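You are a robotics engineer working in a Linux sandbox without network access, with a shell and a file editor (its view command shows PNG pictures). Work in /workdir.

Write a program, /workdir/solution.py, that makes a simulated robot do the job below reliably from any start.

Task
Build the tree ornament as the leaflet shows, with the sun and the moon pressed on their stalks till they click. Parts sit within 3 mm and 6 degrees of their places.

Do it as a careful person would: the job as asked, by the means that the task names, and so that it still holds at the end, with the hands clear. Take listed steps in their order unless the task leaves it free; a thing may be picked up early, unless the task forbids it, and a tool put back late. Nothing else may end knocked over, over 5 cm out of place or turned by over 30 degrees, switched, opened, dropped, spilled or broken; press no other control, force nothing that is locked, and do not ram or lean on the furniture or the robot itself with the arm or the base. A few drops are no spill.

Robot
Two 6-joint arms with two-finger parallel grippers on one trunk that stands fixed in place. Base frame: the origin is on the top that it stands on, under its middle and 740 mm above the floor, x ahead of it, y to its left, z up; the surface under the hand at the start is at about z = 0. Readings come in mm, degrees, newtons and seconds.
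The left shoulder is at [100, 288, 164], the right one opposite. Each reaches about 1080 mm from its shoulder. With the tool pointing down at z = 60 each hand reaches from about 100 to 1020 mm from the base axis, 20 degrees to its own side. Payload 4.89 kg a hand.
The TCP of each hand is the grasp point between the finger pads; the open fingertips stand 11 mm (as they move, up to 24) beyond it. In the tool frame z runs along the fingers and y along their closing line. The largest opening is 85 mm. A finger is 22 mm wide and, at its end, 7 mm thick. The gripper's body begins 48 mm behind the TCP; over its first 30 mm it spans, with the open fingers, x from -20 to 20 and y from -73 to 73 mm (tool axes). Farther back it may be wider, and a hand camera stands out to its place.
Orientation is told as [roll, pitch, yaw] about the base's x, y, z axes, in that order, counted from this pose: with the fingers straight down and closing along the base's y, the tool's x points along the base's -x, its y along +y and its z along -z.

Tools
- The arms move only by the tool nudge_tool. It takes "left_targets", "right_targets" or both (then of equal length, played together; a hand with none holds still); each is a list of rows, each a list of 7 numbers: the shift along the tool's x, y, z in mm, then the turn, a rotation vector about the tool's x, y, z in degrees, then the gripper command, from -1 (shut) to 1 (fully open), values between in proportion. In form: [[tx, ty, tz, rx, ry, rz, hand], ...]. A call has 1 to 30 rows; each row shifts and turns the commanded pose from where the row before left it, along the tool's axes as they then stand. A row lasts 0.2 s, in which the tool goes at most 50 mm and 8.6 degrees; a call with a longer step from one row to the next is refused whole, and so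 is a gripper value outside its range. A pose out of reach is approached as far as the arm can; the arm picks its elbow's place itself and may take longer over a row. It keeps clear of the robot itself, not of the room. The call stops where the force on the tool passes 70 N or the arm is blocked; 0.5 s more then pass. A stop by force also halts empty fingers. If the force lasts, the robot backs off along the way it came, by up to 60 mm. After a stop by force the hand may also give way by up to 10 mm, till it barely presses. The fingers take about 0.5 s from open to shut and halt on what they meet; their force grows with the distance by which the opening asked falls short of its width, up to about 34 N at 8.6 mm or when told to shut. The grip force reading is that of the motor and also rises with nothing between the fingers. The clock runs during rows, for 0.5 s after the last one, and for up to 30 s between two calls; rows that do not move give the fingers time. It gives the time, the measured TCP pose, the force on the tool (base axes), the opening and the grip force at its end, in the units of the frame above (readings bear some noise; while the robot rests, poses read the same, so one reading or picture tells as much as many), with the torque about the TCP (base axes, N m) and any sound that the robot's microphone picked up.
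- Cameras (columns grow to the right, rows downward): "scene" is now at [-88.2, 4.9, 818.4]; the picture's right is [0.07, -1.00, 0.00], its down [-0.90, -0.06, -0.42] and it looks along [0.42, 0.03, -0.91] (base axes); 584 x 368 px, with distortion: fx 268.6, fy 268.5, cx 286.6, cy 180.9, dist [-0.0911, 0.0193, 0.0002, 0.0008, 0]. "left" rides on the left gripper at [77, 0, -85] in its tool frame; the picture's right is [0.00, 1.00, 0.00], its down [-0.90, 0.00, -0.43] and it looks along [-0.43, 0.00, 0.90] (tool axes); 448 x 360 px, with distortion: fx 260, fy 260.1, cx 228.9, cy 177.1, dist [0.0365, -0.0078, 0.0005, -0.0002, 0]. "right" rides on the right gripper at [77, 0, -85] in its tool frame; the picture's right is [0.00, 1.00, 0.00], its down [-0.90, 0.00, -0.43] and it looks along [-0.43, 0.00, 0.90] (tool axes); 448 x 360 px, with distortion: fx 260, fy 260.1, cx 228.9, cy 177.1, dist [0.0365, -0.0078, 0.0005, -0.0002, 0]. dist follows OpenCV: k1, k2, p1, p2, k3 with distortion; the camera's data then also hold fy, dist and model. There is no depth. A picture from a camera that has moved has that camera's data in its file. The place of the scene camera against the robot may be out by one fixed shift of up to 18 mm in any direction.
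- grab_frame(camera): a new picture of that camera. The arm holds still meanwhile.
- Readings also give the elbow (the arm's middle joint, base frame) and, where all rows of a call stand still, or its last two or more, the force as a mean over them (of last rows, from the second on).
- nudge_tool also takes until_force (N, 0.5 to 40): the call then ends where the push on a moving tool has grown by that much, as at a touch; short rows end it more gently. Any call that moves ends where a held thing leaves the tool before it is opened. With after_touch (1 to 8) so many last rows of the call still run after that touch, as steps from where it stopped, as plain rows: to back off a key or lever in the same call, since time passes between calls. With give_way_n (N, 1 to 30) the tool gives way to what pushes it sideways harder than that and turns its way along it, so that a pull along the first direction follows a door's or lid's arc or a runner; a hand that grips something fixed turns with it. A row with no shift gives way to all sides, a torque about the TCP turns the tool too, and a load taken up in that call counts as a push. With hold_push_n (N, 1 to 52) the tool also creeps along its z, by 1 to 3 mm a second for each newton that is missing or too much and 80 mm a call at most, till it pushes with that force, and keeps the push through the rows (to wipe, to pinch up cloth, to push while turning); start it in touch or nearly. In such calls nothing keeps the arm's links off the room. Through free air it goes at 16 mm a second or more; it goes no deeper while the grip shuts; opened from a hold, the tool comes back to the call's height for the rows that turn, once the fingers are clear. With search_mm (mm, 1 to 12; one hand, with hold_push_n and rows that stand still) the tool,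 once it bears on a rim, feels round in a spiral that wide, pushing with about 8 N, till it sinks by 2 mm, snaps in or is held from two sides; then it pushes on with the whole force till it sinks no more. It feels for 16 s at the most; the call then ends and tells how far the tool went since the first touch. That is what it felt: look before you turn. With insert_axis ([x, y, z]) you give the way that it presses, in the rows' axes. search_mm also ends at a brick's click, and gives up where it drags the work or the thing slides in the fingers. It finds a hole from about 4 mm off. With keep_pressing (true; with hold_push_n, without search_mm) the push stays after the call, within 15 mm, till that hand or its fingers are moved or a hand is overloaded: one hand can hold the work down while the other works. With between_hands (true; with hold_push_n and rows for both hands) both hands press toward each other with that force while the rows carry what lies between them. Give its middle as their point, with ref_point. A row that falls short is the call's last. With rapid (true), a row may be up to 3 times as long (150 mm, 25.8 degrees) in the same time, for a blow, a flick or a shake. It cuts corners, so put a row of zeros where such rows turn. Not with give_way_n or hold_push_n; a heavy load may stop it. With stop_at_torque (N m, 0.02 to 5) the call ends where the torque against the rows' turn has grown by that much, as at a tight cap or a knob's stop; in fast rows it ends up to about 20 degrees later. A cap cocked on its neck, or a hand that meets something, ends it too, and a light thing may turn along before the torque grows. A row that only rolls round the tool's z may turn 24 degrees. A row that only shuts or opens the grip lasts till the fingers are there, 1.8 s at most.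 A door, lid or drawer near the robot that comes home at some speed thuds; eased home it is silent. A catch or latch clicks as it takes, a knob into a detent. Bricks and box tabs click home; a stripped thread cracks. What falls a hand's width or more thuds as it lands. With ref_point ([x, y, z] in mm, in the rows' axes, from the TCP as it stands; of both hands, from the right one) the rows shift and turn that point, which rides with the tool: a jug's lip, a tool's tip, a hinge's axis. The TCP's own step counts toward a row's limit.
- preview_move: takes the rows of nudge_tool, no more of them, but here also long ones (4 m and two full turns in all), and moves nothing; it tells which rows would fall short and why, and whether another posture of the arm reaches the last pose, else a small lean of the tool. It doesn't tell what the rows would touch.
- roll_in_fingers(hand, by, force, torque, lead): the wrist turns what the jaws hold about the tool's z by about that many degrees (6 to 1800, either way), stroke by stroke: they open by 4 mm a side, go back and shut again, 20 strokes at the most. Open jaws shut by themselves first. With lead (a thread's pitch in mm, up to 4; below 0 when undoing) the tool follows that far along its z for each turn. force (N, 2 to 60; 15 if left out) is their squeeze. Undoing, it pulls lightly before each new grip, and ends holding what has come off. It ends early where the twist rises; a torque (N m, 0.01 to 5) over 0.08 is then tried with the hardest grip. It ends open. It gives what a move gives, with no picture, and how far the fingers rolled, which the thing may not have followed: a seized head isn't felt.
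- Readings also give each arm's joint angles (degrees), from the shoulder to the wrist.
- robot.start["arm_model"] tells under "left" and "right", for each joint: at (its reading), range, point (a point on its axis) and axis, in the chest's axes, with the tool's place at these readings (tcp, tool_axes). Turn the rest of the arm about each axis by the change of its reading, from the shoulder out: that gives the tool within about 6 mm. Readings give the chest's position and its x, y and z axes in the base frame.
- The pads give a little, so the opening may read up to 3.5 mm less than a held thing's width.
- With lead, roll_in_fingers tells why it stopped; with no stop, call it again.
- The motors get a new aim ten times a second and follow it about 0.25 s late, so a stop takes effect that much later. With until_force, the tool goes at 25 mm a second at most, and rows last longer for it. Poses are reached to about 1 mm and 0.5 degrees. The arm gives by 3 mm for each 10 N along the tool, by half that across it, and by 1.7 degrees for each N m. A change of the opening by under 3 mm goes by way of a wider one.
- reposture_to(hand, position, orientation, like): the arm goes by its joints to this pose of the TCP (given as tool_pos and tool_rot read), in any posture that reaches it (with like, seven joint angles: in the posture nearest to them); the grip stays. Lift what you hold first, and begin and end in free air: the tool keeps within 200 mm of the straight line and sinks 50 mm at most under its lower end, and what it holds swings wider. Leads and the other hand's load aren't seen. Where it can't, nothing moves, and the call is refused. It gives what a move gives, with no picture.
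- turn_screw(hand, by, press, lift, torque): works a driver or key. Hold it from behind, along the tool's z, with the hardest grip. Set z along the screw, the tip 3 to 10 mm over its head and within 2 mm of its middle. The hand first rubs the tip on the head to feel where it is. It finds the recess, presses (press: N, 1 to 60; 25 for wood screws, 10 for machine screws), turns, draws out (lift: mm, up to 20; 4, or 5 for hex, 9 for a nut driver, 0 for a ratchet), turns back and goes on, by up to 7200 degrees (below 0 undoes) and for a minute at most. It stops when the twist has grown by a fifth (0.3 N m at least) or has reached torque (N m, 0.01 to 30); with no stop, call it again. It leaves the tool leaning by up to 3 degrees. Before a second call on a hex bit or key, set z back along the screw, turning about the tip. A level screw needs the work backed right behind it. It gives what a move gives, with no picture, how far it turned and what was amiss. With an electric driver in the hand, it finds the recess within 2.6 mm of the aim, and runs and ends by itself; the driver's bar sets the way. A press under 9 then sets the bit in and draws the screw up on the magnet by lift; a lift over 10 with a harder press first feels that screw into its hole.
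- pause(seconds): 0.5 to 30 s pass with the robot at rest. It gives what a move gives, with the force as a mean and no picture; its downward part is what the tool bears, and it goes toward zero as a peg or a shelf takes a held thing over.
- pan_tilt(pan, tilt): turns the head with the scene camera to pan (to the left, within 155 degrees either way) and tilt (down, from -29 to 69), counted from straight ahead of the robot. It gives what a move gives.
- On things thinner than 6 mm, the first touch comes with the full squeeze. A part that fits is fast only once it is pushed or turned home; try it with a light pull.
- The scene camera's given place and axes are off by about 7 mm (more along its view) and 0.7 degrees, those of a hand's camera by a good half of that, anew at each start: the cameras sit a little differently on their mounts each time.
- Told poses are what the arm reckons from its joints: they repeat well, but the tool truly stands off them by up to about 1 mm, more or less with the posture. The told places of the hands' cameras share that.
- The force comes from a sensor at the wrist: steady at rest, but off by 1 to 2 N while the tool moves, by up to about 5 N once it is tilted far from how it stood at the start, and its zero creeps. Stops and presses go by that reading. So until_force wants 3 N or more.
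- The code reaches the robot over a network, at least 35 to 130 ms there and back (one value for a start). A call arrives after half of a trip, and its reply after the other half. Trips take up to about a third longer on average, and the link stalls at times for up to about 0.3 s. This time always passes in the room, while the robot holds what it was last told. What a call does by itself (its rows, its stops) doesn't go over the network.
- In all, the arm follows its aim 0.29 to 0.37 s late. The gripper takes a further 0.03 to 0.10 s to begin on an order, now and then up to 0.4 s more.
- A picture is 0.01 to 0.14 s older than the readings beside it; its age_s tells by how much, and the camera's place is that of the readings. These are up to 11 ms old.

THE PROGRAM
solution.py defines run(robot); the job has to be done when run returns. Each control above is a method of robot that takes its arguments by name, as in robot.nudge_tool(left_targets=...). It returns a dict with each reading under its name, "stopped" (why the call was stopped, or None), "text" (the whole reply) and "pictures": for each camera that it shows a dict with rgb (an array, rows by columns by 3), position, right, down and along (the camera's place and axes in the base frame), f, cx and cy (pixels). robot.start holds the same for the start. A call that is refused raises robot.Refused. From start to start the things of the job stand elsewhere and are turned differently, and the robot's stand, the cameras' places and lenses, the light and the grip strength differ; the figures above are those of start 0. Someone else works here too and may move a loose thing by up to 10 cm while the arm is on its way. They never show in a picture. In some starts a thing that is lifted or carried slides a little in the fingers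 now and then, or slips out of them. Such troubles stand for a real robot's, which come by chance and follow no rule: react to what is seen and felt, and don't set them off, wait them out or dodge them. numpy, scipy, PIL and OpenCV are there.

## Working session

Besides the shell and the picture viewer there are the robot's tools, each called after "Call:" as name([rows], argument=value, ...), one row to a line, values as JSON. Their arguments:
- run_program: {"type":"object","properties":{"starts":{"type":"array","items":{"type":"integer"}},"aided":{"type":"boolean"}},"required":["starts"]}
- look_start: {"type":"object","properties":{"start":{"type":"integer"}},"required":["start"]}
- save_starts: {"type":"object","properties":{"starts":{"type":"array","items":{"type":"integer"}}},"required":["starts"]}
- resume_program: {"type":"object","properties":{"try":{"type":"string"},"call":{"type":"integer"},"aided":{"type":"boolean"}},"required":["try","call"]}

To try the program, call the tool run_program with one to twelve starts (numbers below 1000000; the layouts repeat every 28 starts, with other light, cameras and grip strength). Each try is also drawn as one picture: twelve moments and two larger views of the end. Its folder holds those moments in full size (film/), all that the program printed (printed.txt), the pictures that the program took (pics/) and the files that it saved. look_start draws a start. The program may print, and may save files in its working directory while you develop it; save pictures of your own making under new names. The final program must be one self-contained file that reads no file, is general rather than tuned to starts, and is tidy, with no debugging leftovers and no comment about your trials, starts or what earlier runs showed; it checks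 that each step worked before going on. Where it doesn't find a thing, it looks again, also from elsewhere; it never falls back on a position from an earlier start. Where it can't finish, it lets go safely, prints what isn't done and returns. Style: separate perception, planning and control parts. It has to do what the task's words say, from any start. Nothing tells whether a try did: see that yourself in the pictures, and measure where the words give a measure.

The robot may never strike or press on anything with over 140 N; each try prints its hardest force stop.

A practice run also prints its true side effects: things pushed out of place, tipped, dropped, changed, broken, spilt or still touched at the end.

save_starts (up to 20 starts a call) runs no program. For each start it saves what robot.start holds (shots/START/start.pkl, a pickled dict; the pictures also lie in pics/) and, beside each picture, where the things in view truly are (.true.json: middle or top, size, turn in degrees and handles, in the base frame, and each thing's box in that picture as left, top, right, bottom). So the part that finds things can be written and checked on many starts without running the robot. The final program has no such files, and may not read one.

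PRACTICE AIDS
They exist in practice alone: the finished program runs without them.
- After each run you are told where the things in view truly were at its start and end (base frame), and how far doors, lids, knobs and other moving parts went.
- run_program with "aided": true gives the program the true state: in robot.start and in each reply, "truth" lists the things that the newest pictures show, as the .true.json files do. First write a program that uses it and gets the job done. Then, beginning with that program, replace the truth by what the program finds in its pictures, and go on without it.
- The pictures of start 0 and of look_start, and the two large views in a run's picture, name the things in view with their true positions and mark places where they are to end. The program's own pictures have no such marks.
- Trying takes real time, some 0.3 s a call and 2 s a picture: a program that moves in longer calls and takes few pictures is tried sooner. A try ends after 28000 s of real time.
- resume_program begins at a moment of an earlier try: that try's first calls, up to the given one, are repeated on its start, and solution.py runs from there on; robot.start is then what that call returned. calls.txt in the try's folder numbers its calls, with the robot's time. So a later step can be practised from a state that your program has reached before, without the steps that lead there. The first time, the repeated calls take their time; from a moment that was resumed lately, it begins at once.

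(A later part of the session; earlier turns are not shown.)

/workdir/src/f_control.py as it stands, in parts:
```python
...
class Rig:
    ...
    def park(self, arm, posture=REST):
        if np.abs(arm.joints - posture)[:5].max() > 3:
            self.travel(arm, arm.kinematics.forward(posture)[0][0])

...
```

Call:
run_program(starts=[20,23,3,5,7,19,21,22,24,25,26,27], aided=true)

```text
start 20: the program ran to its end; ended at 550 s after 300 calls; force stops 0; side effects: none; picture: runs/011_start20/film.png
truly, at the start (base frame, mm): tall wooden tree half middle [335.0, 230.0, 66.0], turned -90.0 degrees; green resin tree half middle [335.0, -190.0, 72.0], turned -90.0 degrees; short wooden tree half middle [145.0, 230.0, 53.0], turned -90.0 degrees; teal resin tree half middle [145.0, -190.0, 54.0], turned -90.0 degrees; tall wooden tree half middle [240.0, 230.0, 66.0], turned -90.0 degrees; green resin tree half middle [240.0, -190.0, 72.0], turned -90.0 degrees; long walnut stalk middle [195.0, -275.0, 86.0], turned -90.0 degrees; short walnut stalk middle [195.0, 315.0, 66.0], turned -90.0 degrees; orange sun ball middle [72.0, 175.0, 18.0], turned 90.0 degrees; white moon ball middle [197.0, 277.0, 27.0], turned 166.0 degrees; ornament leaflet middle [509.0, 20.0, 133.0], turned -86.0 degrees; blue ornament base middle [237.0, 20.0, 28.0], turned -90.0 degrees; ornament parts board middle [235.0, 20.0, 15.0], turned -90.0 degrees; red t-shirt middle [518.0, 427.0, 31.0], its own corners (two of the hem, then the upper outer ends) [[595.0, 434.0, 1.0], [523.0, 424.0, 1.0], [467.0, 528.0, 1.0], [572.0, 352.0, 1.0]], the middle of its top edge [433.0, 451.0, 5.0], 20% lying open
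truly, at the end (base frame, mm): tall wooden tree half middle [217.0, 115.0, 77.0], turned -90.0 degrees; green resin tree half middle [218.0, -75.0, 98.0], turned 0.0 degrees; short wooden tree half middle [210.0, 20.0, 64.0], turned -90.0 degrees; teal resin tree half middle [210.0, 20.0, 80.0], turned 0.0 degrees; tall wooden tree half middle [218.0, -75.0, 77.0], turned -90.0 degrees; green resin tree half middle [216.0, 115.0, 98.0], turned 0.0 degrees; long walnut stalk middle [277.0, 68.0, 97.0], turned -30.0 degrees; short walnut stalk middle [277.0, -28.0, 77.0], turned -144.0 degrees; orange sun ball middle [277.0, 68.0, 178.0], turned 105.0 degrees; white moon ball middle [277.0, -28.0, 133.0], turned 137.0 degrees; red t-shirt middle [518.0, 427.0, 31.0], its own corners (two of the hem, then the upper outer ends) [[595.0, 434.0, 1.0], [523.0, 424.0, 1.0], [467.0, 528.0, 1.0], [572.0, 352.0, 1.0]], the middle of its top edge [433.0, 451.0, 5.0], 20% lying open
The ornament is built.

start 23: the program ran to its end; ended at 470 s after 244 calls; force stops 0; side effects: none; picture: runs/011_start23/film.png
truly, at the start (base frame, mm): tall wooden tree half middle [385.0, 230.0, 66.0], turned -90.0 degrees; green resin tree half middle [385.0, -190.0, 72.0], turned -90.0 degrees; short wooden tree half middle [195.0, 230.0, 53.0], turned -90.0 degrees; teal resin tree half middle [195.0, -190.0, 54.0], turned -90.0 degrees; tall wooden tree half middle [290.0, 230.0, 66.0], turned -90.0 degrees; green resin tree half middle [290.0, -190.0, 72.0], turned -90.0 degrees; long walnut stalk middle [245.0, -275.0, 86.0], turned -90.0 degrees; orange sun ball middle [56.0, 228.0, 17.0], turned -114.0 degrees; white moon ball middle [202.0,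 -348.0, 13.0], turned -124.0 degrees; ornament leaflet middle [554.0, 50.0, 133.0], turned -92.0 degrees; red t-shirt middle [568.0, 427.0, 31.0], its own corners (two of the hem, then the upper outer ends) [[645.0, 434.0, 1.0], [573.0, 424.0, 1.0], [517.0, 528.0, 1.0], [622.0, 352.0, 1.0]], the middle of its top edge [483.0, 451.0, 5.0], 20% lying open; blue ornament base middle [287.0, 20.0, 28.0], turned -90.0 degrees; ornament parts board middle [285.0, 20.0, 15.0], turned -90.0 degrees
truly, at the end (base frame, mm): tall wooden tree half middle [385.0, 230.0, 66.0], turned -90.0 degrees; green resin tree half middle [385.0, -190.0, 72.0], turned -90.0 degrees; short wooden tree half middle [195.0, 230.0, 53.0], turned -90.0 degrees; teal resin tree half middle [195.0, -190.0, 54.0], turned -90.0 degrees; tall wooden tree half middle [290.0, 230.0, 66.0], turned -90.0 degrees; green resin tree half middle [290.0, -190.0, 72.0], turned -90.0 degrees; long walnut stalk middle [327.0, 68.0, 97.0], turned -60.0 degrees; short walnut stalk middle [327.0, -28.0, 77.0], turned -146.0 degrees; orange sun ball middle [56.0, 228.0, 17.0], turned -114.0 degrees; white moon ball middle [176.0, 29.0, 27.0], turned -163.0 degrees; blue ornament base middle [287.0, 20.0, 28.0], turned -90.0 degrees; ornament parts board middle [285.0, 20.0, 15.0], turned -90.0 degrees; ornament leaflet middle [556.0, 50.0, 133.0], turned -92.0 degrees
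Trying again: the moon did not go into its seat.
Trying again: the moon did not go into its seat.
Trying again: the moon did not click.
Giving up: the moon could not be seated.
Not done: moon, sun, short wooden half, right wooden half, left wooden half, teal resin half, left resin half, right resin half.

start 3: the program ran to its end; ended at 360 s after 195 calls; force stops 0; side effects: none; picture: runs/011_start3/film.png
truly, at the start (base frame, mm): tall wooden tree half middle [335.0, 230.0, 66.0], turned -90.0 degrees; green resin tree half middle [335.0, -190.0, 72.0], turned -90.0 degrees; short wooden tree half middle [145.0, 230.0, 53.0], turned -90.0 degrees; teal resin tree half middle [145.0, -190.0, 54.0], turned -90.0 degrees; tall wooden tree half middle [240.0, 230.0, 66.0], turned -90.0 degrees; green resin tree half middle [240.0, -190.0, 72.0], turned -90.0 degrees; long walnut stalk middle [195.0, -275.0, 86.0], turned -90.0 degrees; short walnut stalk middle [195.0, 315.0, 66.0], turned -90.0 degrees; orange sun ball middle [105.0, -34.0, 31.0], turned 98.0 degrees; white moon ball middle [179.0, -225.0, 27.0], turned -21.0 degrees; ornament leaflet middle [530.0, 27.0, 133.0], turned -91.0 degrees; red t-shirt middle [518.0, 427.0, 31.0], its own corners (two of the hem, then the upper outer ends) [[595.0, 434.0, 1.0], [523.0, 424.0, 1.0], [467.0, 528.0, 1.0], [572.0, 352.0, 1.0]], the middle of its top edge [433.0, 451.0, 5.0], 20% lying open; blue ornament base middle [237.0, 20.0, 28.0], turned -90.0 degrees; ornament parts board middle [235.0, 20.0, 15.0], turned -90.0 degrees
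truly, at the end (base frame, mm): tall wooden tree half middle [335.0, 230.0, 66.0], turned -90.0 degrees; green resin tree half middle [335.0, -190.0, 72.0], turned -90.0 degrees; short wooden tree half middle [145.0, 230.0, 53.0], turned -90.0 degrees; teal resin tree half middle [145.0, -190.0, 54.0], turned -90.0 degrees; tall wooden tree half middle [240.0, 230.0, 66.0], turned -90.0 degrees; green resin tree half middle [240.0, -190.0, 72.0], turned -90.0 degrees; long walnut stalk middle [277.0, 68.0, 97.0], turned -30.0 degrees; short walnut stalk middle [314.0, -48.0, 42.0], turned -115.0 degrees; orange sun ball middle [105.0, -34.0, 31.0], turned 98.0 degrees; white moon ball middle [357.0, -81.0, 27.0], turned 97.0 degrees; blue ornament base middle [237.0, 20.0, 28.0], turned -90.0 degrees; ornament parts board middle [235.0, 20.0, 15.0], turned -90.0 degrees; ornament leaflet middle [530.0, 27.0, 133.0], turned -91.0 degrees; red t-shirt middle [518.0, 427.0, 31.0], its own corners (two of the hem, then the upper outer ends) [[595.0, 434.0, 1.0], [523.0, 424.0, 1.0], [467.0, 528.0, 1.0], [572.0, 352.0, 1.0]], the middle of its top edge [433.0, 451.0, 5.0], 20% lying open
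Trying again: the moon did not go into its seat.
Trying again: the moon did not go into its seat.
Trying again: the fingers met something on their way to the moon.
Trying again: the moon did not go into its seat.
Trying again: the fingers met something on their way to the moon.
Giving up: the moon could not be seated.
Not done: moon, sun, short wooden half, right wooden half, left wooden half, teal resin half, left resin half, right resin half.

start 5: the program ran to its end; ended at 701 s after 410 calls; force stops 0; side effects: none; picture: runs/011_start5/film.png
truly, at the start (base frame, mm): tall wooden tree half middle [335.0, 230.0, 66.0], turned -90.0 degrees; green resin tree half middle [335.0, -190.0, 72.0], turned -90.0 degrees; short wooden tree half middle [145.0, 230.0, 53.0], turned -90.0 degrees; teal resin tree half middle [145.0, -190.0, 54.0], turned -90.0 degrees; tall wooden tree half middle [240.0, 230.0, 66.0], turned -90.0 degrees; green resin tree half middle [240.0, -190.0, 72.0], turned -90.0 degrees; long walnut stalk middle [195.0, -275.0, 86.0], turned -90.0 degrees; short walnut stalk middle [195.0, 315.0, 66.0], turned -90.0 degrees; orange sun ball middle [92.0, -167.0, 31.0], turned -38.0 degrees; white moon ball middle [107.0, 257.0, 27.0], turned 53.0 degrees; ornament leaflet middle [514.0, 50.0, 133.0], turned -85.0 degrees; red t-shirt middle [518.0, 427.0, 31.0], its own corners (two of the hem, then the upper outer ends) [[595.0, 434.0, 1.0], [523.0, 424.0, 1.0], [467.0, 528.0, 1.0], [572.0, 352.0, 1.0]], the middle of its top edge [433.0, 451.0, 5.0], 20% lying open; blue ornament base middle [237.0, 20.0, 28.0], turned -90.0 degrees
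truly, at the end (base frame, mm): tall wooden tree half middle [218.0, 115.0, 77.0], turned -90.0 degrees; green resin tree half middle [218.0, -75.0, 98.0], turned 0.0 degrees; short wooden tree half middle [209.0, 20.0, 64.0], turned -90.0 degrees; teal resin tree half middle [210.0, 20.0, 80.0], turned 0.0 degrees; tall wooden tree half middle [217.0, -75.0, 77.0], turned -90.0 degrees; green resin tree half middle [218.0, 115.0, 98.0], turned 0.0 degrees; long walnut stalk middle [277.0, 68.0, 97.0], turned -31.0 degrees; short walnut stalk middle [277.0, -28.0, 77.0], turned -149.0 degrees; orange sun ball middle [277.0, 68.0, 178.0], turned -38.0 degrees; white moon ball middle [277.0, -28.0, 133.0], turned 37.0 degrees; red t-shirt middle [518.0, 427.0, 31.0], its own corners (two of the hem, then the upper outer ends) [[595.0, 434.0, 1.0], [523.0, 424.0, 1.0], [467.0, 528.0, 1.0], [572.0, 352.0, 1.0]], the middle of its top edge [433.0, 451.0, 5.0], 20% lying open; ornament leaflet middle [514.0, 50.0, 133.0], turned -85.0 degrees
Trying again: no hand can get at the moon.
Trying again: no hand can get at the moon.
Trying again: no hand can get at the moon.
The ornament is built.

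start 7: the program ran to its end; ended at 609 s after 322 calls; force stops 0; side effects: none; picture: runs/011_start7/film.png
truly, at the start (base frame, mm): tall wooden tree half middle [385.0, 130.0, 66.0], turned -90.0 degrees; green resin tree half middle [385.0, -290.0, 72.0], turned -90.0 degrees; short wooden tree half middle [195.0, 130.0, 53.0], turned -90.0 degrees; teal resin tree half middle [195.0, -290.0, 54.0], turned -90.0 degrees; tall wooden tree half middle [290.0, 130.0, 66.0], turned -90.0 degrees; green resin tree half middle [290.0, -290.0, 72.0], turned -90.0 degrees; long walnut stalk middle [245.0, -375.0, 86.0], turned -90.0 degrees; short walnut stalk middle [245.0, 215.0, 66.0], turned -90.0 degrees; orange sun ball middle [358.0, 222.0, 31.0], turned -69.0 degrees; white moon ball middle [340.0, -456.0, 13.0], turned -134.0 degrees; ornament leaflet middle [552.0, -77.0, 133.0], turned -89.0 degrees; red t-shirt middle [568.0, 327.0, 31.0], its own corners (two of the hem, then the upper outer ends) [[645.0, 334.0, 1.0], [573.0, 324.0, 1.0], [517.0, 428.0, 1.0], [622.0, 252.0, 1.0]], the middle of its top edge [483.0, 351.0, 5.0], 20% lying open
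truly, at the end (base frame, mm): tall wooden tree half middle [267.0, 15.0, 77.0], turned -90.0 degrees; green resin tree half middle [266.0, -175.0, 98.0], turned 0.0 degrees; short wooden tree half middle [258.0, -80.0, 64.0], turned -90.0 degrees; teal resin tree half middle [258.0, -81.0, 80.0], turned 0.0 degrees; tall wooden tree half middle [267.0, -175.0, 77.0], turned -90.0 degrees; green resin tree half middle [268.0, 15.0, 98.0], turned 0.0 degrees; long walnut stalk middle [327.0, -32.0, 97.0], turned -24.0 degrees; short walnut stalk middle [327.0, -128.0, 77.0], turned -111.0 degrees; orange sun ball middle [327.0, -32.0, 178.0], turned -102.0 degrees; white moon ball middle [327.0, -128.0, 133.0], turned 27.0 degrees; red t-shirt middle [568.0, 327.0, 31.0], its own corners (two of the hem, then the upper outer ends) [[645.0, 334.0, 1.0], [573.0, 324.0, 1.0], [517.0, 428.0, 1.0], [622.0, 252.0, 1.0]], the middle of its top edge [483.0, 351.0, 5.0], 20% lying open; ornament leaflet middle [552.0, -77.0, 133.0], turned -89.0 degrees
The ornament is built.

start 19: the program ran to its end; ended at 389 s after 206 calls; force stops 0; side effects: none; picture: runs/011_start19/film.png
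truly, at the start (base frame, mm): tall wooden tree half middle [335.0, 230.0, 66.0], turned -90.0 degrees; green resin tree half middle [335.0, -190.0, 72.0], turned -90.0 degrees; short wooden tree half middle [145.0, 230.0, 53.0], turned -90.0 degrees; teal resin tree half middle [145.0, -190.0, 54.0], turned -90.0 degrees; tall wooden tree half middle [240.0, 230.0, 66.0], turned -90.0 degrees; green resin tree half middle [240.0, -190.0, 72.0], turned -90.0 degrees; long walnut stalk middle [195.0, -275.0, 86.0], turned -90.0 degrees; short walnut stalk middle [195.0, 315.0, 66.0], turned -90.0 degrees; orange sun ball middle [98.0, -228.0, 31.0], turned 58.0 degrees; white moon ball middle [150.0, -327.0, 13.0], turned 127.0 degrees; ornament leaflet middle [508.0, 27.0, 133.0], turned -91.0 degrees; red t-shirt middle [518.0, 427.0, 31.0], its own corners (two of the hem, then the upper outer ends) [[595.0, 434.0, 1.0], [523.0, 424.0, 1.0], [467.0, 528.0, 1.0], [572.0, 352.0, 1.0]], the middle of its top edge [433.0, 451.0, 5.0], 20% lying open; blue ornament base middle [237.0, 20.0, 28.0], turned -90.0 degrees
truly, at the end (base frame, mm): tall wooden tree half middle [335.0, 230.0, 66.0], turned -90.0 degrees; green resin tree half middle [335.0, -190.0, 72.0], turned -90.0 degrees; short wooden tree half middle [145.0, 230.0, 53.0], turned -90.0 degrees; teal resin tree half middle [145.0, -190.0, 54.0], turned -90.0 degrees; tall wooden tree half middle [240.0, 230.0, 66.0], turned -90.0 degrees; green resin tree half middle [240.0, -190.0, 72.0], turned -90.0 degrees; long walnut stalk middle [277.0, 68.0, 97.0], turned -26.0 degrees; short walnut stalk middle [277.0, -28.0, 77.0], turned -145.0 degrees; orange sun ball middle [98.0, -228.0, 31.0],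 turned 58.0 degrees; white moon ball middle [150.0, -327.0, 13.0], turned 127.0 degrees; red t-shirt middle [518.0, 427.0, 31.0], its own corners (two of the hem, then the upper outer ends) [[595.0, 434.0, 1.0], [523.0, 424.0, 1.0], [467.0, 528.0, 1.0], [572.0, 352.0, 1.0]], the middle of its top edge [433.0, 451.0, 5.0], 20% lying open; ornament leaflet middle [508.0, 27.0, 133.0], turned -91.0 degrees
Trying again: no hand can get at the moon.
Trying again: no hand can get at the moon.
Trying again: no hand can get at the moon.
Trying again: no hand can get at the moon.
Trying again: no hand can get at the moon.
Trying again: no hand can get at the moon.
Trying again: no hand can get at the moon.
Trying again: no hand can get at the moon.
Giving up: the moon could not be seated.
Not done: moon, sun, short wooden half, right wooden half, left wooden half, teal resin half, left resin half, right resin half.

start 21: the program ran to its end; ended at 43 s after 29 calls; force stops 0; side effects: none; picture: runs/011_start21/film.png
truly, at the start (base frame, mm): tall wooden tree half middle [335.0, 180.0, 66.0], turned -90.0 degrees; green resin tree half middle [335.0, -240.0, 72.0], turned -90.0 degrees; short wooden tree half middle [145.0, 180.0, 53.0], turned -90.0 degrees; teal resin tree half middle [145.0, -240.0, 54.0], turned -90.0 degrees; tall wooden tree half middle [240.0, 180.0, 66.0], turned -90.0 degrees; green resin tree half middle [240.0, -240.0, 72.0], turned -90.0 degrees; long walnut stalk middle [195.0, -325.0, 86.0], turned -90.0 degrees; short walnut stalk middle [195.0, 265.0, 66.0], turned -90.0 degrees; orange sun ball middle [22.0, -237.0, 17.0], turned 52.0 degrees; white moon ball middle [67.0, 188.0, 13.0], turned -140.0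 degrees; ornament leaflet middle [501.0, -38.0, 133.0], turned -88.0 degrees; red t-shirt middle [518.0, 377.0, 31.0], its own corners (two of the hem, then the upper outer ends) [[595.0, 384.0, 1.0], [523.0, 374.0, 1.0], [467.0, 478.0, 1.0], [572.0, 302.0, 1.0]], the middle of its top edge [433.0, 401.0, 5.0], 20% lying open
truly, at the end (base frame, mm): tall wooden tree half middle [335.0, 180.0, 66.0], turned -90.0 degrees; green resin tree half middle [335.0, -240.0, 72.0], turned -90.0 degrees; short wooden tree half middle [145.0, 180.0, 53.0], turned -90.0 degrees; teal resin tree half middle [145.0, -240.0, 54.0], turned -90.0 degrees; tall wooden tree half middle [240.0, 180.0, 66.0], turned -90.0 degrees; green resin tree half middle [240.0, -240.0, 72.0], turned -90.0 degrees; long walnut stalk middle [195.0, -325.0, 86.0], turned -90.0 degrees; short walnut stalk middle [195.0, 265.0, 66.0], turned -90.0 degrees; orange sun ball middle [22.0, -237.0, 17.0], turned 52.0 degrees; white moon ball middle [67.0, 188.0, 13.0], turned -140.0 degrees; blue ornament base middle [237.0, -30.0, 28.0], turned -90.0 degrees; ornament parts board middle [235.0, -30.0, 15.0], turned -90.0 degrees; ornament leaflet middle [501.0, -38.0, 133.0], turned -88.0 degrees
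Giving up: the parts board is not where it was expected.
Not done: short stalk, long stalk, moon, sun, short wooden half, right wooden half, left wooden half, teal resin half, left resin half, right resin half.

start 22: the program ran to its end; ended at 812 s after 471 calls; force stops 0; side effects: none; picture: runs/011_start22/film.png
truly, at the start (base frame, mm): tall wooden tree half middle [335.0, 180.0, 66.0], turned -90.0 degrees; green resin tree half middle [335.0, -240.0, 72.0], turned -90.0 degrees; short wooden tree half middle [145.0, 180.0, 53.0], turned -90.0 degrees; teal resin tree half middle [145.0, -240.0, 54.0], turned -90.0 degrees; tall wooden tree half middle [240.0, 180.0, 66.0], turned -90.0 degrees; green resin tree half middle [240.0, -240.0, 72.0], turned -90.0 degrees; long walnut stalk middle [195.0, -325.0, 86.0], turned -90.0 degrees; short walnut stalk middle [195.0, 265.0, 66.0], turned -90.0 degrees; orange sun ball middle [359.0, 70.0, 31.0], turned -49.0 degrees; white moon ball middle [122.0, 246.0, 27.0], turned 13.0 degrees; ornament leaflet middle [530.0, -34.0, 133.0], turned -91.0 degrees; red t-shirt middle [518.0, 377.0, 31.0], its own corners (two of the hem, then the upper outer ends) [[595.0, 384.0, 1.0], [523.0, 374.0, 1.0], [467.0, 478.0, 1.0], [572.0, 302.0, 1.0]], the middle of its top edge [433.0, 401.0, 5.0], 20% lying open; blue ornament base middle [237.0, -30.0, 28.0], turned -90.0 degrees; ornament parts board middle [235.0, -30.0, 15.0], turned -90.0 degrees
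truly, at the end (base frame, mm): tall wooden tree half middle [216.0, 66.0, 77.0], turned -90.0 degrees; green resin tree half middle [217.0, -124.0, 98.0], turned 0.0 degrees; short wooden tree half middle [208.0, -29.0, 64.0], turned -90.0 degrees; teal resin tree half middle [208.0, -30.0, 80.0], turned 0.0 degrees; tall wooden tree half middle [217.0, -124.0, 77.0], turned -90.0 degrees; green resin tree half middle [216.0, 66.0, 98.0], turned 0.0 degrees; long walnut stalk middle [276.0, 19.0, 97.0], turned -31.0 degrees; short walnut stalk middle [277.0, -77.0, 77.0], turned -120.0 degrees; orange sun ball middle [276.0, 19.0, 178.0], turned -64.0 degrees; white moon ball middle [277.0, -77.0, 133.0], turned -2.0 degrees; red t-shirt middle [518.0, 377.0, 31.0], its own corners (two of the hem, then the upper outer ends) [[595.0, 384.0, 1.0], [523.0, 374.0, 1.0], [467.0, 478.0, 1.0], [572.0, 302.0, 1.0]], the middle of its top edge [433.0, 401.0, 5.0], 20% lying open; ornament leaflet middle [530.0, -34.0, 133.0], turned -91.0 degrees
Trying again: no hand can get at the moon.
The ornament is built.

start 24: the program ran to its end; ended at 583 s after 301 calls; force stops 0; side effects: none; picture: runs/011_start24/film.png
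truly, at the start (base frame, mm): tall wooden tree half middle [435.0, 180.0, 66.0], turned -90.0 degrees; green resin tree half middle [435.0, -240.0, 72.0], turned -90.0 degrees; short wooden tree half middle [245.0, 180.0, 53.0], turned -90.0 degrees; teal resin tree half middle [245.0, -240.0, 54.0], turned -90.0 degrees; tall wooden tree half middle [340.0, 180.0, 66.0], turned -90.0 degrees; green resin tree half middle [340.0, -240.0, 72.0], turned -90.0 degrees; long walnut stalk middle [295.0, -325.0, 86.0], turned -90.0 degrees; short walnut stalk middle [295.0, 265.0, 66.0], turned -90.0 degrees; orange sun ball middle [152.0, -223.0, 17.0], turned 23.0 degrees; white moon ball middle [246.0, -350.0, 27.0], turned -87.0 degrees; ornament leaflet middle [619.0, -20.0, 133.0], turned -94.0 degrees; red t-shirt middle [617.0, 377.0, 31.0], its own corners (two of the hem, then the upper outer ends) [[695.0, 384.0, 1.0], [623.0, 374.0, 1.0], [566.0, 478.0, 1.0], [671.0, 302.0, 1.0]], the middle of its top edge [533.0, 401.0, 5.0], 20% lying open; blue ornament base middle [337.0, -30.0, 28.0], turned -90.0 degrees; ornament parts board middle [335.0, -30.0, 15.0], turned -90.0 degrees
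truly, at the end (base frame, mm): tall wooden tree half middle [317.0, 65.0, 77.0], turned -90.0 degrees; green resin tree half middle [317.0, -124.0, 98.0], turned 0.0 degrees; short wooden tree half middle [308.0, -30.0, 64.0], turned -90.0 degrees; teal resin tree half middle [308.0, -30.0, 80.0], turned 0.0 degrees; tall wooden tree half middle [317.0, -124.0, 77.0], turned -90.0 degrees; green resin tree half middle [317.0, 65.0, 98.0], turned 0.0 degrees; long walnut stalk middle [376.0, 18.0, 97.0], turned -32.0 degrees; short walnut stalk middle [376.0, -78.0, 77.0], turned -120.0 degrees; orange sun ball middle [376.0, 18.0, 178.0], turned 38.0 degrees; white moon ball middle [376.0, -78.0, 133.0], turned -43.0 degrees; red t-shirt middle [617.0, 377.0, 31.0], its own corners (two of the hem, then the upper outer ends) [[695.0, 384.0, 1.0], [623.0, 374.0, 1.0], [566.0, 478.0, 1.0], [671.0, 302.0, 1.0]], the middle of its top edge [533.0, 401.0, 5.0], 20% lying open
Trying again: no hand can get at the teal resin half.
The ornament is built.

start 25: the program ran to its end; ended at 544 s after 307 calls; force stops 0; side effects: none; picture: runs/011_start25/film.png
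truly, at the start (base frame, mm): tall wooden tree half middle [335.0, 180.0, 66.0], turned -90.0 degrees; green resin tree half middle [335.0, -240.0, 72.0], turned -90.0 degrees; short wooden tree half middle [145.0, 180.0, 53.0], turned -90.0 degrees; teal resin tree half middle [145.0, -240.0, 54.0], turned -90.0 degrees; tall wooden tree half middle [240.0, 180.0, 66.0], turned -90.0 degrees; green resin tree half middle [240.0, -240.0, 72.0], turned -90.0 degrees; long walnut stalk middle [195.0, -325.0, 86.0], turned -90.0 degrees; short walnut stalk middle [195.0, 265.0, 66.0], turned -90.0 degrees; orange sun ball middle [46.0, 108.0, 17.0], turned -43.0 degrees; white moon ball middle [236.0, -376.0, 13.0], turned -86.0 degrees; ornament leaflet middle [514.0, -16.0, 133.0], turned -89.0 degrees; red t-shirt middle [518.0, 377.0, 31.0], its own corners (two of the hem, then the upper outer ends) [[595.0, 384.0, 1.0], [523.0, 374.0, 1.0], [467.0, 478.0, 1.0], [572.0, 302.0, 1.0]], the middle of its top edge [433.0, 401.0, 5.0], 20% lying open; blue ornament base middle [237.0, -30.0, 28.0], turned -90.0 degrees; ornament parts board middle [235.0, -30.0, 15.0], turned -90.0 degrees
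truly, at the end (base frame, mm): tall wooden tree half middle [217.0, 65.0, 77.0], turned -90.0 degrees; green resin tree half middle [218.0, -126.0, 98.0], turned 0.0 degrees; short wooden tree half middle [209.0, -30.0, 64.0], turned -90.0 degrees; teal resin tree half middle [210.0, -29.0, 80.0], turned 0.0 degrees; tall wooden tree half middle [218.0, -125.0, 77.0], turned -90.0 degrees; green resin tree half middle [217.0, 65.0, 98.0], turned 0.0 degrees; long walnut stalk middle [277.0, 18.0, 97.0], turned -60.0 degrees; short walnut stalk middle [277.0, -78.0, 77.0], turned -119.0 degrees; orange sun ball middle [277.0, 18.0, 178.0], turned -13.0 degrees; white moon ball middle [277.0, -78.0, 133.0], turned -25.0 degrees; red t-shirt middle [518.0, 377.0, 31.0], its own corners (two of the hem, then the upper outer ends) [[595.0, 384.0, 1.0], [523.0, 374.0, 1.0], [467.0, 478.0, 1.0], [572.0, 302.0, 1.0]], the middle of its top edge [433.0, 401.0, 5.0], 20% lying open
Trying again: no hand can get at the left resin half.
Trying again: no hand can get at the left resin half.
The ornament is built.

start 26: the program ran to its end; ended at 526 s after 291 calls; force stops 0; side effects: none; picture: runs/011_start26/film.png
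truly, at the start (base frame, mm): tall wooden tree half middle [335.0, 230.0, 66.0], turned -90.0 degrees; green resin tree half middle [335.0, -190.0, 72.0], turned -90.0 degrees; short wooden tree half middle [145.0, 230.0, 53.0], turned -90.0 degrees; teal resin tree half middle [145.0, -190.0, 54.0], turned -90.0 degrees; tall wooden tree half middle [240.0, 230.0, 66.0], turned -90.0 degrees; green resin tree half middle [240.0, -190.0, 72.0], turned -90.0 degrees; long walnut stalk middle [195.0, -275.0, 86.0], turned -90.0 degrees; orange sun ball middle [93.0, -141.0, 31.0], turned 65.0 degrees; white moon ball middle [62.0, 197.0, 13.0], turned -91.0 degrees; ornament leaflet middle [502.0, 18.0, 133.0], turned -88.0 degrees; red t-shirt middle [518.0, 427.0, 31.0], its own corners (two of the hem, then the upper outer ends) [[595.0, 434.0, 1.0], [523.0, 424.0, 1.0], [467.0, 528.0, 1.0], [572.0, 352.0, 1.0]], the middle of its top edge [433.0, 451.0, 5.0], 20% lying open; blue ornament base middle [237.0, 20.0, 28.0], turned -90.0 degrees
truly, at the end (base frame, mm): tall wooden tree half middle [217.0, 115.0, 77.0], turned -90.0 degrees; green resin tree half middle [217.0, -75.0, 98.0], turned 0.0 degrees; short wooden tree half middle [208.0, 20.0, 64.0], turned -90.0 degrees; teal resin tree half middle [208.0, 19.0, 80.0], turned 0.0 degrees; tall wooden tree half middle [217.0, -75.0, 77.0], turned -90.0 degrees; green resin tree half middle [216.0, 115.0, 98.0], turned 0.0 degrees; long walnut stalk middle [277.0, 68.0, 97.0], turned -31.0 degrees; short walnut stalk middle [277.0, -28.0, 77.0], turned -143.0 degrees; orange sun ball middle [277.0, 68.0, 178.0], turned 65.0 degrees; white moon ball middle [277.0, -28.0, 133.0], turned -92.0 degrees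; red t-shirt middle [518.0, 427.0, 31.0], its own corners (two of the hem, then the upper outer ends) [[595.0, 434.0, 1.0], [523.0, 424.0, 1.0], [467.0, 528.0, 1.0], [572.0, 352.0, 1.0]], the middle of its top edge [433.0, 451.0, 5.0], 20% lying open
The ornament is built.

start 27: the program ran to its end; ended at 43 s after 29 calls; force stops 0; side effects: none; picture: runs/011_start27/film.png
truly, at the start (base frame, mm): tall wooden tree half middle [385.0, 180.0, 66.0], turned -90.0 degrees; green resin tree half middle [385.0, -240.0, 72.0], turned -90.0 degrees; short wooden tree half middle [195.0, 180.0, 53.0], turned -90.0 degrees; teal resin tree half middle [195.0, -240.0, 54.0], turned -90.0 degrees; tall wooden tree half middle [290.0, 180.0, 66.0], turned -90.0 degrees; green resin tree half middle [290.0, -240.0, 72.0], turned -90.0 degrees; long walnut stalk middle [245.0, -325.0, 86.0], turned -90.0 degrees; short walnut stalk middle [245.0, 265.0, 66.0], turned -90.0 degrees; orange sun ball middle [199.0, 251.0, 31.0], turned 84.0 degrees; white moon ball middle [111.0, 221.0, 13.0], turned -106.0 degrees; red t-shirt middle [568.0, 377.0, 31.0], its own corners (two of the hem, then the upper outer ends) [[645.0, 384.0, 1.0], [573.0, 374.0, 1.0], [517.0, 478.0, 1.0], [622.0, 302.0, 1.0]], the middle of its top edge [483.0, 401.0, 5.0], 20% lying open; ornament leaflet middle [568.0, -59.0, 133.0], turned -91.0 degrees; blue ornament base middle [287.0, -30.0, 28.0], turned -90.0 degrees; ornament parts board middle [285.0, -30.0, 15.0], turned -90.0 degrees
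truly, at the end (base frame, mm): tall wooden tree half middle [385.0, 180.0, 66.0], turned -90.0 degrees; green resin tree half middle [385.0, -240.0, 72.0], turned -90.0 degrees; short wooden tree half middle [195.0, 180.0, 53.0], turned -90.0 degrees; teal resin tree half middle [195.0, -240.0, 54.0], turned -90.0 degrees; tall wooden tree half middle [290.0, 180.0, 66.0], turned -90.0 degrees; green resin tree half middle [290.0, -240.0, 72.0], turned -90.0 degrees; long walnut stalk middle [245.0, -325.0, 86.0], turned -90.0 degrees; short walnut stalk middle [245.0, 265.0, 66.0], turned -90.0 degrees; orange sun ball middle [199.0, 251.0, 31.0], turned 84.0 degrees; white moon ball middle [111.0, 221.0, 13.0], turned -106.0 degrees; blue ornament base middle [287.0, -30.0, 28.0], turned -90.0 degrees; ornament parts board middle [285.0, -30.0, 15.0], turned -90.0 degrees; ornament leaflet middle [568.0, -59.0, 133.0], turned -91.0 degrees
Giving up: the parts board is not where it was expected.
Not done: short stalk, long stalk, moon, sun, short wooden half, right wooden half, left wooden half, teal resin half, left resin half, right resin half.
```

```bash
cd /workdir && python dev/sum.py 011 | cut -c1-1100
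```

```text
011_start3 195 360s CPU 13 FAIL F5 46:search 54:err(short stalk [ 0.5 -0.6  2.9]) 72:search 104:moon did not go into its seat. 110:slide(moon [-3.8  1.1 -1.9] set_down.travel) 122:err(moon [-1.3  1.4  0.9]) 133:moon did not go into its seat. 154:fingers met something on their way to the moon. 174:moon did not go into its seat. 178:err(moon [-0.5 -0.8  2.7]) 195:fingers met something on their way to the moon. 195:Giving up: the moon could not be seated. 195:Not done: moon, sun, short wooden half, right wooden half, left wooden
011_start5 410 701s CPU 44 OK F8 71:search 96:fit(MOON 0.48) 114:fit(MOON 0.10) 134:fit(MOON 0.23) 156:fit(MOON 0.10) 171:Trying again: no hand can get at the moon. 183:Trying again: no hand can get at the moon. 195:Trying again: no hand can get at the moon. 225:err(moon [0.3 1.7 0.7]) 337:fit(TEAL_RESIN 0.56) 403:err(right resin half [-0.6  0.8 -3.7])
011_start7 322 608s CPU 27 OK F3 29:err(parts board [-0.6 14.1  0.3]) 29:err(parts board [-0.6 14.1  0.3]) 35:fit(SHORT_STALK 0.20) 60:fit(LONG_STALK 0.36) 89:LEANT 182:fit(SHORT_WOOD 0.18) 206:fit(TALL_WOOD 0.13) 230:fit(TALL_WOOD 0.19) 255:fit(TEAL_RESIN 0.13) 273:err(teal resin half [ 0.5 -1.9 -1.1]) 279:fit(GREEN_RESIN 0.24) 297:err(left resin half [-0.5  0.  -3.2]) 303:fit(GREEN_RESIN 0.29) 313:slide(right resin half [-1.  -0.2  4.9] insert.line)
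011_start19 206 389s CPU 49 FAIL F8 46:search 79:err(long stalk [0.2 0.1 2.9]) 97:search 122:Trying again: no hand can get at the moon. 134:Trying again: no hand can get at the moon. 146:Trying again: no hand can get at the moon. 158:Trying again: no hand can get at the moon. 170:Trying again: no hand can get at the moon. 182:Trying again: no hand can get at the moon. 194:Trying again: no hand can get at the moon. 206:Trying again: no hand can get at the moon. 206:Giving up: the moon could not be seated. 206:Not done: moon, sun, short wooden half, right wooden half, left wooden
011_start20 300 550s CPU 25 OK F17 46:search 169:search 177:fit(SHORT_WOOD 0.57) 183:fit(TALL_WOOD 0.57) 194:search 226:fit(TALL_WOOD 0.57) 226:err(left wooden half [ 0.8 -1.4 -1. ]) 233:err(teal resin half [ 2.3 -0.2 -0.3]) 263:slide(left resin half [ 0.6 -0.   5.2] insert.travel) 299:err(right resin half [-0.2  0.  -2.8])
011_start21 29 43s CPU 5 FAIL F1 29:Giving up: the parts board is not where it was expected. 29:Not done: short stalk, long stalk, moon, sun, short wooden half, right
011_start22 471 812s CPU 40 OK F15 78:fit(LONG_STALK 0.52) 95:fit(MOON 0.28) 110:fit(MOON 0.23) 126:fit(MOON 0.53) 126:err(moon [ 326.6 -319.8  -14.5]) 126:Trying again: no hand can get at the moon. 153:fit(MOON 0.26) 172:fit(MOON 0.47) 185:fit(MOON 0.27) 206:fit(MOON 0.45) 232:fit(MOON 0.22) 245:fit(MOON 0.34) 296:err(sun [ 0.8 -1.4  0.7]) 331:search 339:err(short wooden half [ 1.  -1.7 -0.3]) 356:search 378:err(ornament base [ 0.8 -1.8  0.4]) 388:err(left wooden half [ 0.7 -2.5 -0.9]) 438:err(left resin half [ 0.4  0.  -2.9])
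011_start23 244 470s CPU 17 FAIL F8 99:fit(MOON 0.25) 144:search 145:moon did not go into its seat. 177:search 178:moon did not go into its seat. 210:search 212:moon did not click. 244:Giving up: the moon could not be seated. 244:Not done: moon, sun, short wooden half, right wooden half, left wooden
011_start24 301 583s CPU 23 OK F9 78:err(long stalk [-0.3 -1.3  3.5]) 157:search 182:search 207:search 246:Trying again: no hand can get at the teal resin half. 300:err(right resin half [-1.  -1.6 -2.4])
011_start25 307 544s CPU 24 OK F2 238:err(teal resin half [-0.3 -2.3 -1.3]) 262:err(left resin half [-0.  -0.5 -3.2]) 269:err(left resin half [-0.2  1.1 -3.3]) 269:Trying again: no hand can get at the left resin half. 275:err(left resin half [-0.3  1.1 -3.5]) 275:Trying again: no hand can get at the left resin half.
011_start26 291 526s CPU 21 OK F11 46:search 161:search 230:slide(teal resin half [1.1 0.6 7.1] insert.travel) 242:fit(TEAL_RESIN 0.55) 290:err(right resin half [-0.3 -0.4 -3.2])
011_start27 29 42s CPU 4 FAIL F2 29:Giving up: the parts board is not where it was expected. 29:Not done: short stalk, long stalk, moon, sun, short wooden half, right
```

```bash
cd /workdir && cat > dev/lg.sh <<'E'
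#!/bin/bash
# lg.sh run from to
awk -v a=$2 -v b=$3 '$1>=a && $1<=b' /workdir/runs/$1/log.txt | grep -v "look_round\|park.travel\|\.look" | sed 's/hardest press.*//; s/  */ /g; s/deliver\.//; s/mount\.//; s/stopped in row//' | cut -c1-${4:-200}
E
chmod +x dev/lg.sh; dev/lg.sh 011_start3 35 54; echo; dev/lg.sh 011_start3 88 135
```

```text
35 53s FIT SHORT_STALK [10, 11] agree 0.88 moved [ 0.8 0.3 -0.5] [ 0. 0.1 -0. ]
35 53s SEEN short stalk [194.7 314.2 66. ] tilt 0.1 ERR [-0.3 -0.8 -0. ] ttilt 0
36 56s l pick.travel [196.7 313. 151.7] F [0.4 0. 0.3] op 20.0 0.1 
37 59s l pick.line [196.6 313.1 106.8] F [0.2 0.1 0.3] op 20.0 0.1 
38 61s l pick.line [196.7 312.9 94.5] F [0.6 0. 0.2] op 20.0 0.0 
39 62s l pick.shut_on [196.8 313. 94.7] F [ 0.6 -0.2 0.2] op 12.0 29.1 
40 64s l pick.rise.line [197.1 313.2 137.6] F [ 0.6 0.3 -0.9] op 12.0 28.0 short stalk [195.2 314.4 109. ] tilt 0.2 ERR [ 0.2 -0.6 0. ] ttilt 0 
41 68s l insert.travel [276.4 -31.4 148. ] F [ 0.9 -0.1 -0.8] op 12.0 28.5 short stalk [276.3 -29.2 119.4] tilt 0.2 ERR [ 0.3 -0.2 0.4] ttilt 0 
42 69s l insert.line [277.4 -30. 148.9] F [ 0.4 -0.5 -0.8] op 12.0 29.1 short stalk [277.5 -27.8 120.3] tilt 0.3 ERR [-0.5 0.2 0.3] ttilt 0 
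43 69s FIT Base [12] agree 0.99 moved [-0.1 -0.3 0.3] [-0. -0. 0.]
43 69s SEEN ornament base [237.1 19.2 28.9] tilt 0.1 ERR [ 0.1 -0.8 0.9] ttilt 0
44 70s l insert.line [277.5 -31.1 134. ] F [ 0.6 -0.2 -0.2] op 12.0 28.7 short stalk [277.4 -28.8 105.4] tilt 0.3 ERR [-0.6 0.2 0.4] ttilt 0 
45 73s l insert.line [277.6 -30.3 119.9] F [-0.1 1.1 -0.4] op 12.0 29.0 short stalk [277.4 -28.2 91.3] tilt 0.4 ERR [-0.6 -0.2 0.3] ttilt 1  8 TOUCH
46 76s l insert.feel_for_hole [276.6 -30.4 105.9] F [0.6 0.3 0.4] op 12.0 29.1 short stalk [276.6 -28.5 77.3] tilt 0.6 ERR [-0.4 -0.5 0.3] ttilt 0 the left tool went since the first touch: [-1.1, 0.1,
47 78s l insert.open [276.5 -30.4 105.9] F [ 0.7 -0.1 -0.4] op 19.6 0.0 
48 80s l insert.line [276.3 -30.2 165.8] F [ 0.4 -0.2 -0.6] op 19.6 0.1 
54 86s FIT SHORT_STALK [13, 14] agree 0.83 moved [ 0.1 -0.1 1.9] [ 0. 0.1 -0. ]
54 86s SEEN short stalk [277.5 -28.6 79.9] tilt 0.2 ERR [ 0.5 -0.6 2.9] ttilt 0

93 161s FIT MOON [21, 22, 23] agree 0.84 moved [-0.5 -0.7 -2. ] [0. 0. 0.]
93 161s SEEN moon [ 179. -225.2 26.7] tilt 0.0 ERR [-0. -0.2 -0.3] ttilt 0
93 161s SOCKET None
94 166s r pick.travel [ 180.8 -222.8 103.6] F [-0.1 -0.1 -0.1] op 35.6 0.0 
95 169s r pick.line [ 180. -222.8 57.7] F [0.2 0. 0.1] op 35.6 0.1 
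96 170s r pick.line [ 180.4 -222.8 45.3] F [ 0.3 0. -0.2] op 35.6 0.0 
97 172s r pick.shut_on [ 180.4 -222.8 45.3] F [ 0.3 -0.1 0.5] op 27.2 28.7 
98 174s r pick.rise.line [ 180.2 -222.9 88. ] F [ 0.2 -0.3 -0.7] op 27.2 28.9 moon [ 178.8 -225.3 69.1] tilt 0.1 ERR [-0.2 0.7 -0.9] ttilt 0 
99 177s r insert.travel [278.8 -24.7 190.9] F [-0.4 -1. -0.4] op 27.2 28.6 moon [278. -27.5 172. ] tilt 0.4 ERR [-0. 0.5 -1. ] ttilt 1 
100 178s r insert.line [278.4 -25.9 192.1] F [-0.2 -0.8 -0.9] op 27.2 28.6 moon [277.8 -28.6 173.2] tilt 0.3 ERR [-0.2 0.4 -0.8] ttilt 0 
101 178s FIT Base [24] agree 1.00 moved [ 0. 0.4 -0.1] [0. 0. 0.1]
101 178s SEEN ornament base [236.7 20.2 27.6] tilt 0.1 ERR [-0.3 0.2 -0.4] ttilt 0
102 180s r insert.line [277.8 -26.1 176.2] F [-0.3 -0.6 -0.2] op 27.2 28.4 moon [276.9 -28.8 157.3] tilt 0.4 ERR [-0.1 0.2 -0.7] ttilt 0 
103 182s r insert.line [279.2 -25.3 150.9] F [-0.6 -0.6 4.5] op 27.2 29.1 moon [278.5 -28. 132. ] tilt 0.1 ERR [ 0.5 1. -1. ] ttilt 0 heard: snap
104 184s r insert.line [278.6 -26.3 189.6] F [-0.1 -0.3 -0.8] op 27.2 28.8 moon [277.9 -29. 170.7] tilt 0.1 ERR [-0.1 -0. -0.3] ttilt 0 
104 184s PRINT Trying again: the moon did not go into its seat.
105 188s r inspect_grip.travel [334.7 -58.9 386.5] F [-0.1 1.4 0. ] op 27.2 29.1 moon [329.9 -41.4 380.6] tilt 72.2 ERR [-0.1 0.6 -0.4] ttilt 72 
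108 193s FIT MOON [25] agree 0.86 moved [-0. 0. 1.1] [-0. -0. -0.]
108 193s SEEN moon [329.9 -41.4 381.7] tilt 72.2 ERR [-0.1 0.6 0.7] ttilt 72
108 193s SOCKET None
110 200s r set_down.travel [356.3 -81. 75.9] F [0. 0.5 1.1] op 27.6 28.6 moon [355.2 -80.9 57.1] tilt 7.9 ERR [-3.8 1.1 -1.9] ttilt 83 
111 204s r set_down.line [356.2 -80.5 45.1] F [0.1 0. 1.6] op 27.2 28.6 moon [355.2 -80.4 26.3] tilt 8.1 ERR [-4.8 1.6 -1.7] ttilt 104 
112 205s r set_down.open [356.1 -80.6 44.4] F [ 0.1 -0.4 0.4] op 35.6 0.0 
113 207s r set_down.rise.line [356. -80.8 89.5] F [ 0. -0.1 -0.6] op 35.6 0.1 
116 210s SPOT MOON 26 [357. -82. 28.]
122 220s FIT MOON [27, 28] agree 0.83 moved [ 0.7 -1.1 -0.8] [0. 0. 0.]
122 220s SEEN moon [357.7 -82.6 27.9] tilt 0.0 ERR [-1.3 1.4 0.9] ttilt 106
122 220s SOCKET None
123 222s r pick.travel [357.8 -82.7 101.5] F [-0.3 -0.3 -0.5] op 36.0 0.1 
124 225s r pick.line [357.7 -82.5 55.2] F [ 0.1 -0.4 0.1] op 36.0 0.0 
125 226s r pick.line [357.7 -82.3 43.7] F [ 0.1 -0.4 0.1] op 36.0 0.0 
126 228s r pick.shut_on [357.7 -82.3 43.6] F [ 0. -0.3 0. ] op 27.2 28.6 
127 230s r pick.rise.line [357.4 -82.6 86.5] F [-0.3 -0.3 -1. ] op 27.2 28.8 moon [357.5 -82.5 70.9] tilt 0.6 ERR [-0.5 -0.5 0.9] ttilt 105 
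128 232s r insert.travel [278.5 -28.2 188.9] F [ 0.2 -0.3 -0.6] op 27.2 29.3 moon [278.4 -28.2 173.3] tilt 0.4 ERR [ 0.4 -0.2 0.3] ttilt 105 
129 233s r insert.line [277.8 -28.1 187.8] F [-0.3 -0.2 -0.5] op 27.2 29.1 moon [277.8 -28.2 172.2] tilt 0.5 ERR [-0.2 -0.2 0.2] ttilt 104 
130 233s FIT Base [29] agree 0.70 moved [ 0. 0.1 -0.3] [-0. -0. -0.1]
130 233s SEEN ornament base [236.7 20.3 27.3] tilt 0.1 ERR [-0.3 0.3 -0.7] ttilt 0
131 235s r insert.line [277.7 -28.3 173.2] F [-0.1 -0.2 -0.5] op 27.2 28.4 moon [277.7 -28.3 157.6] tilt 0.1 ERR [-0.3 -0.3 0.6] ttilt 105 
132 237s r insert.line [277.5 -28.2 145.3] F [-0.2 0. -0.2] op 27.2 28.9 moon [277.5 -28.2 129.7] tilt 0.1 ERR [ 0.5 -0.2 0.7] ttilt 105 
133 239s r insert.line [278. -29.1 188.1] F [ 0.4 -0.2 -1. ] op 27.2 28.6 moon [277.9 -29.2 172.5] tilt 0.6 ERR [-0.1 -0.2 0.5] ttilt 105 
133 239s PRINT Trying again: the moon did not go into its seat.
134 242s r inspect_grip.travel [329.6 -55.3 388.4] F [-0.3 1.1 0.1] op 27.2 28.9 moon [329.6 -41.8 380.7] tilt 60.3 ERR [-0.4 -0.8 -0.3] ttilt 147 
```

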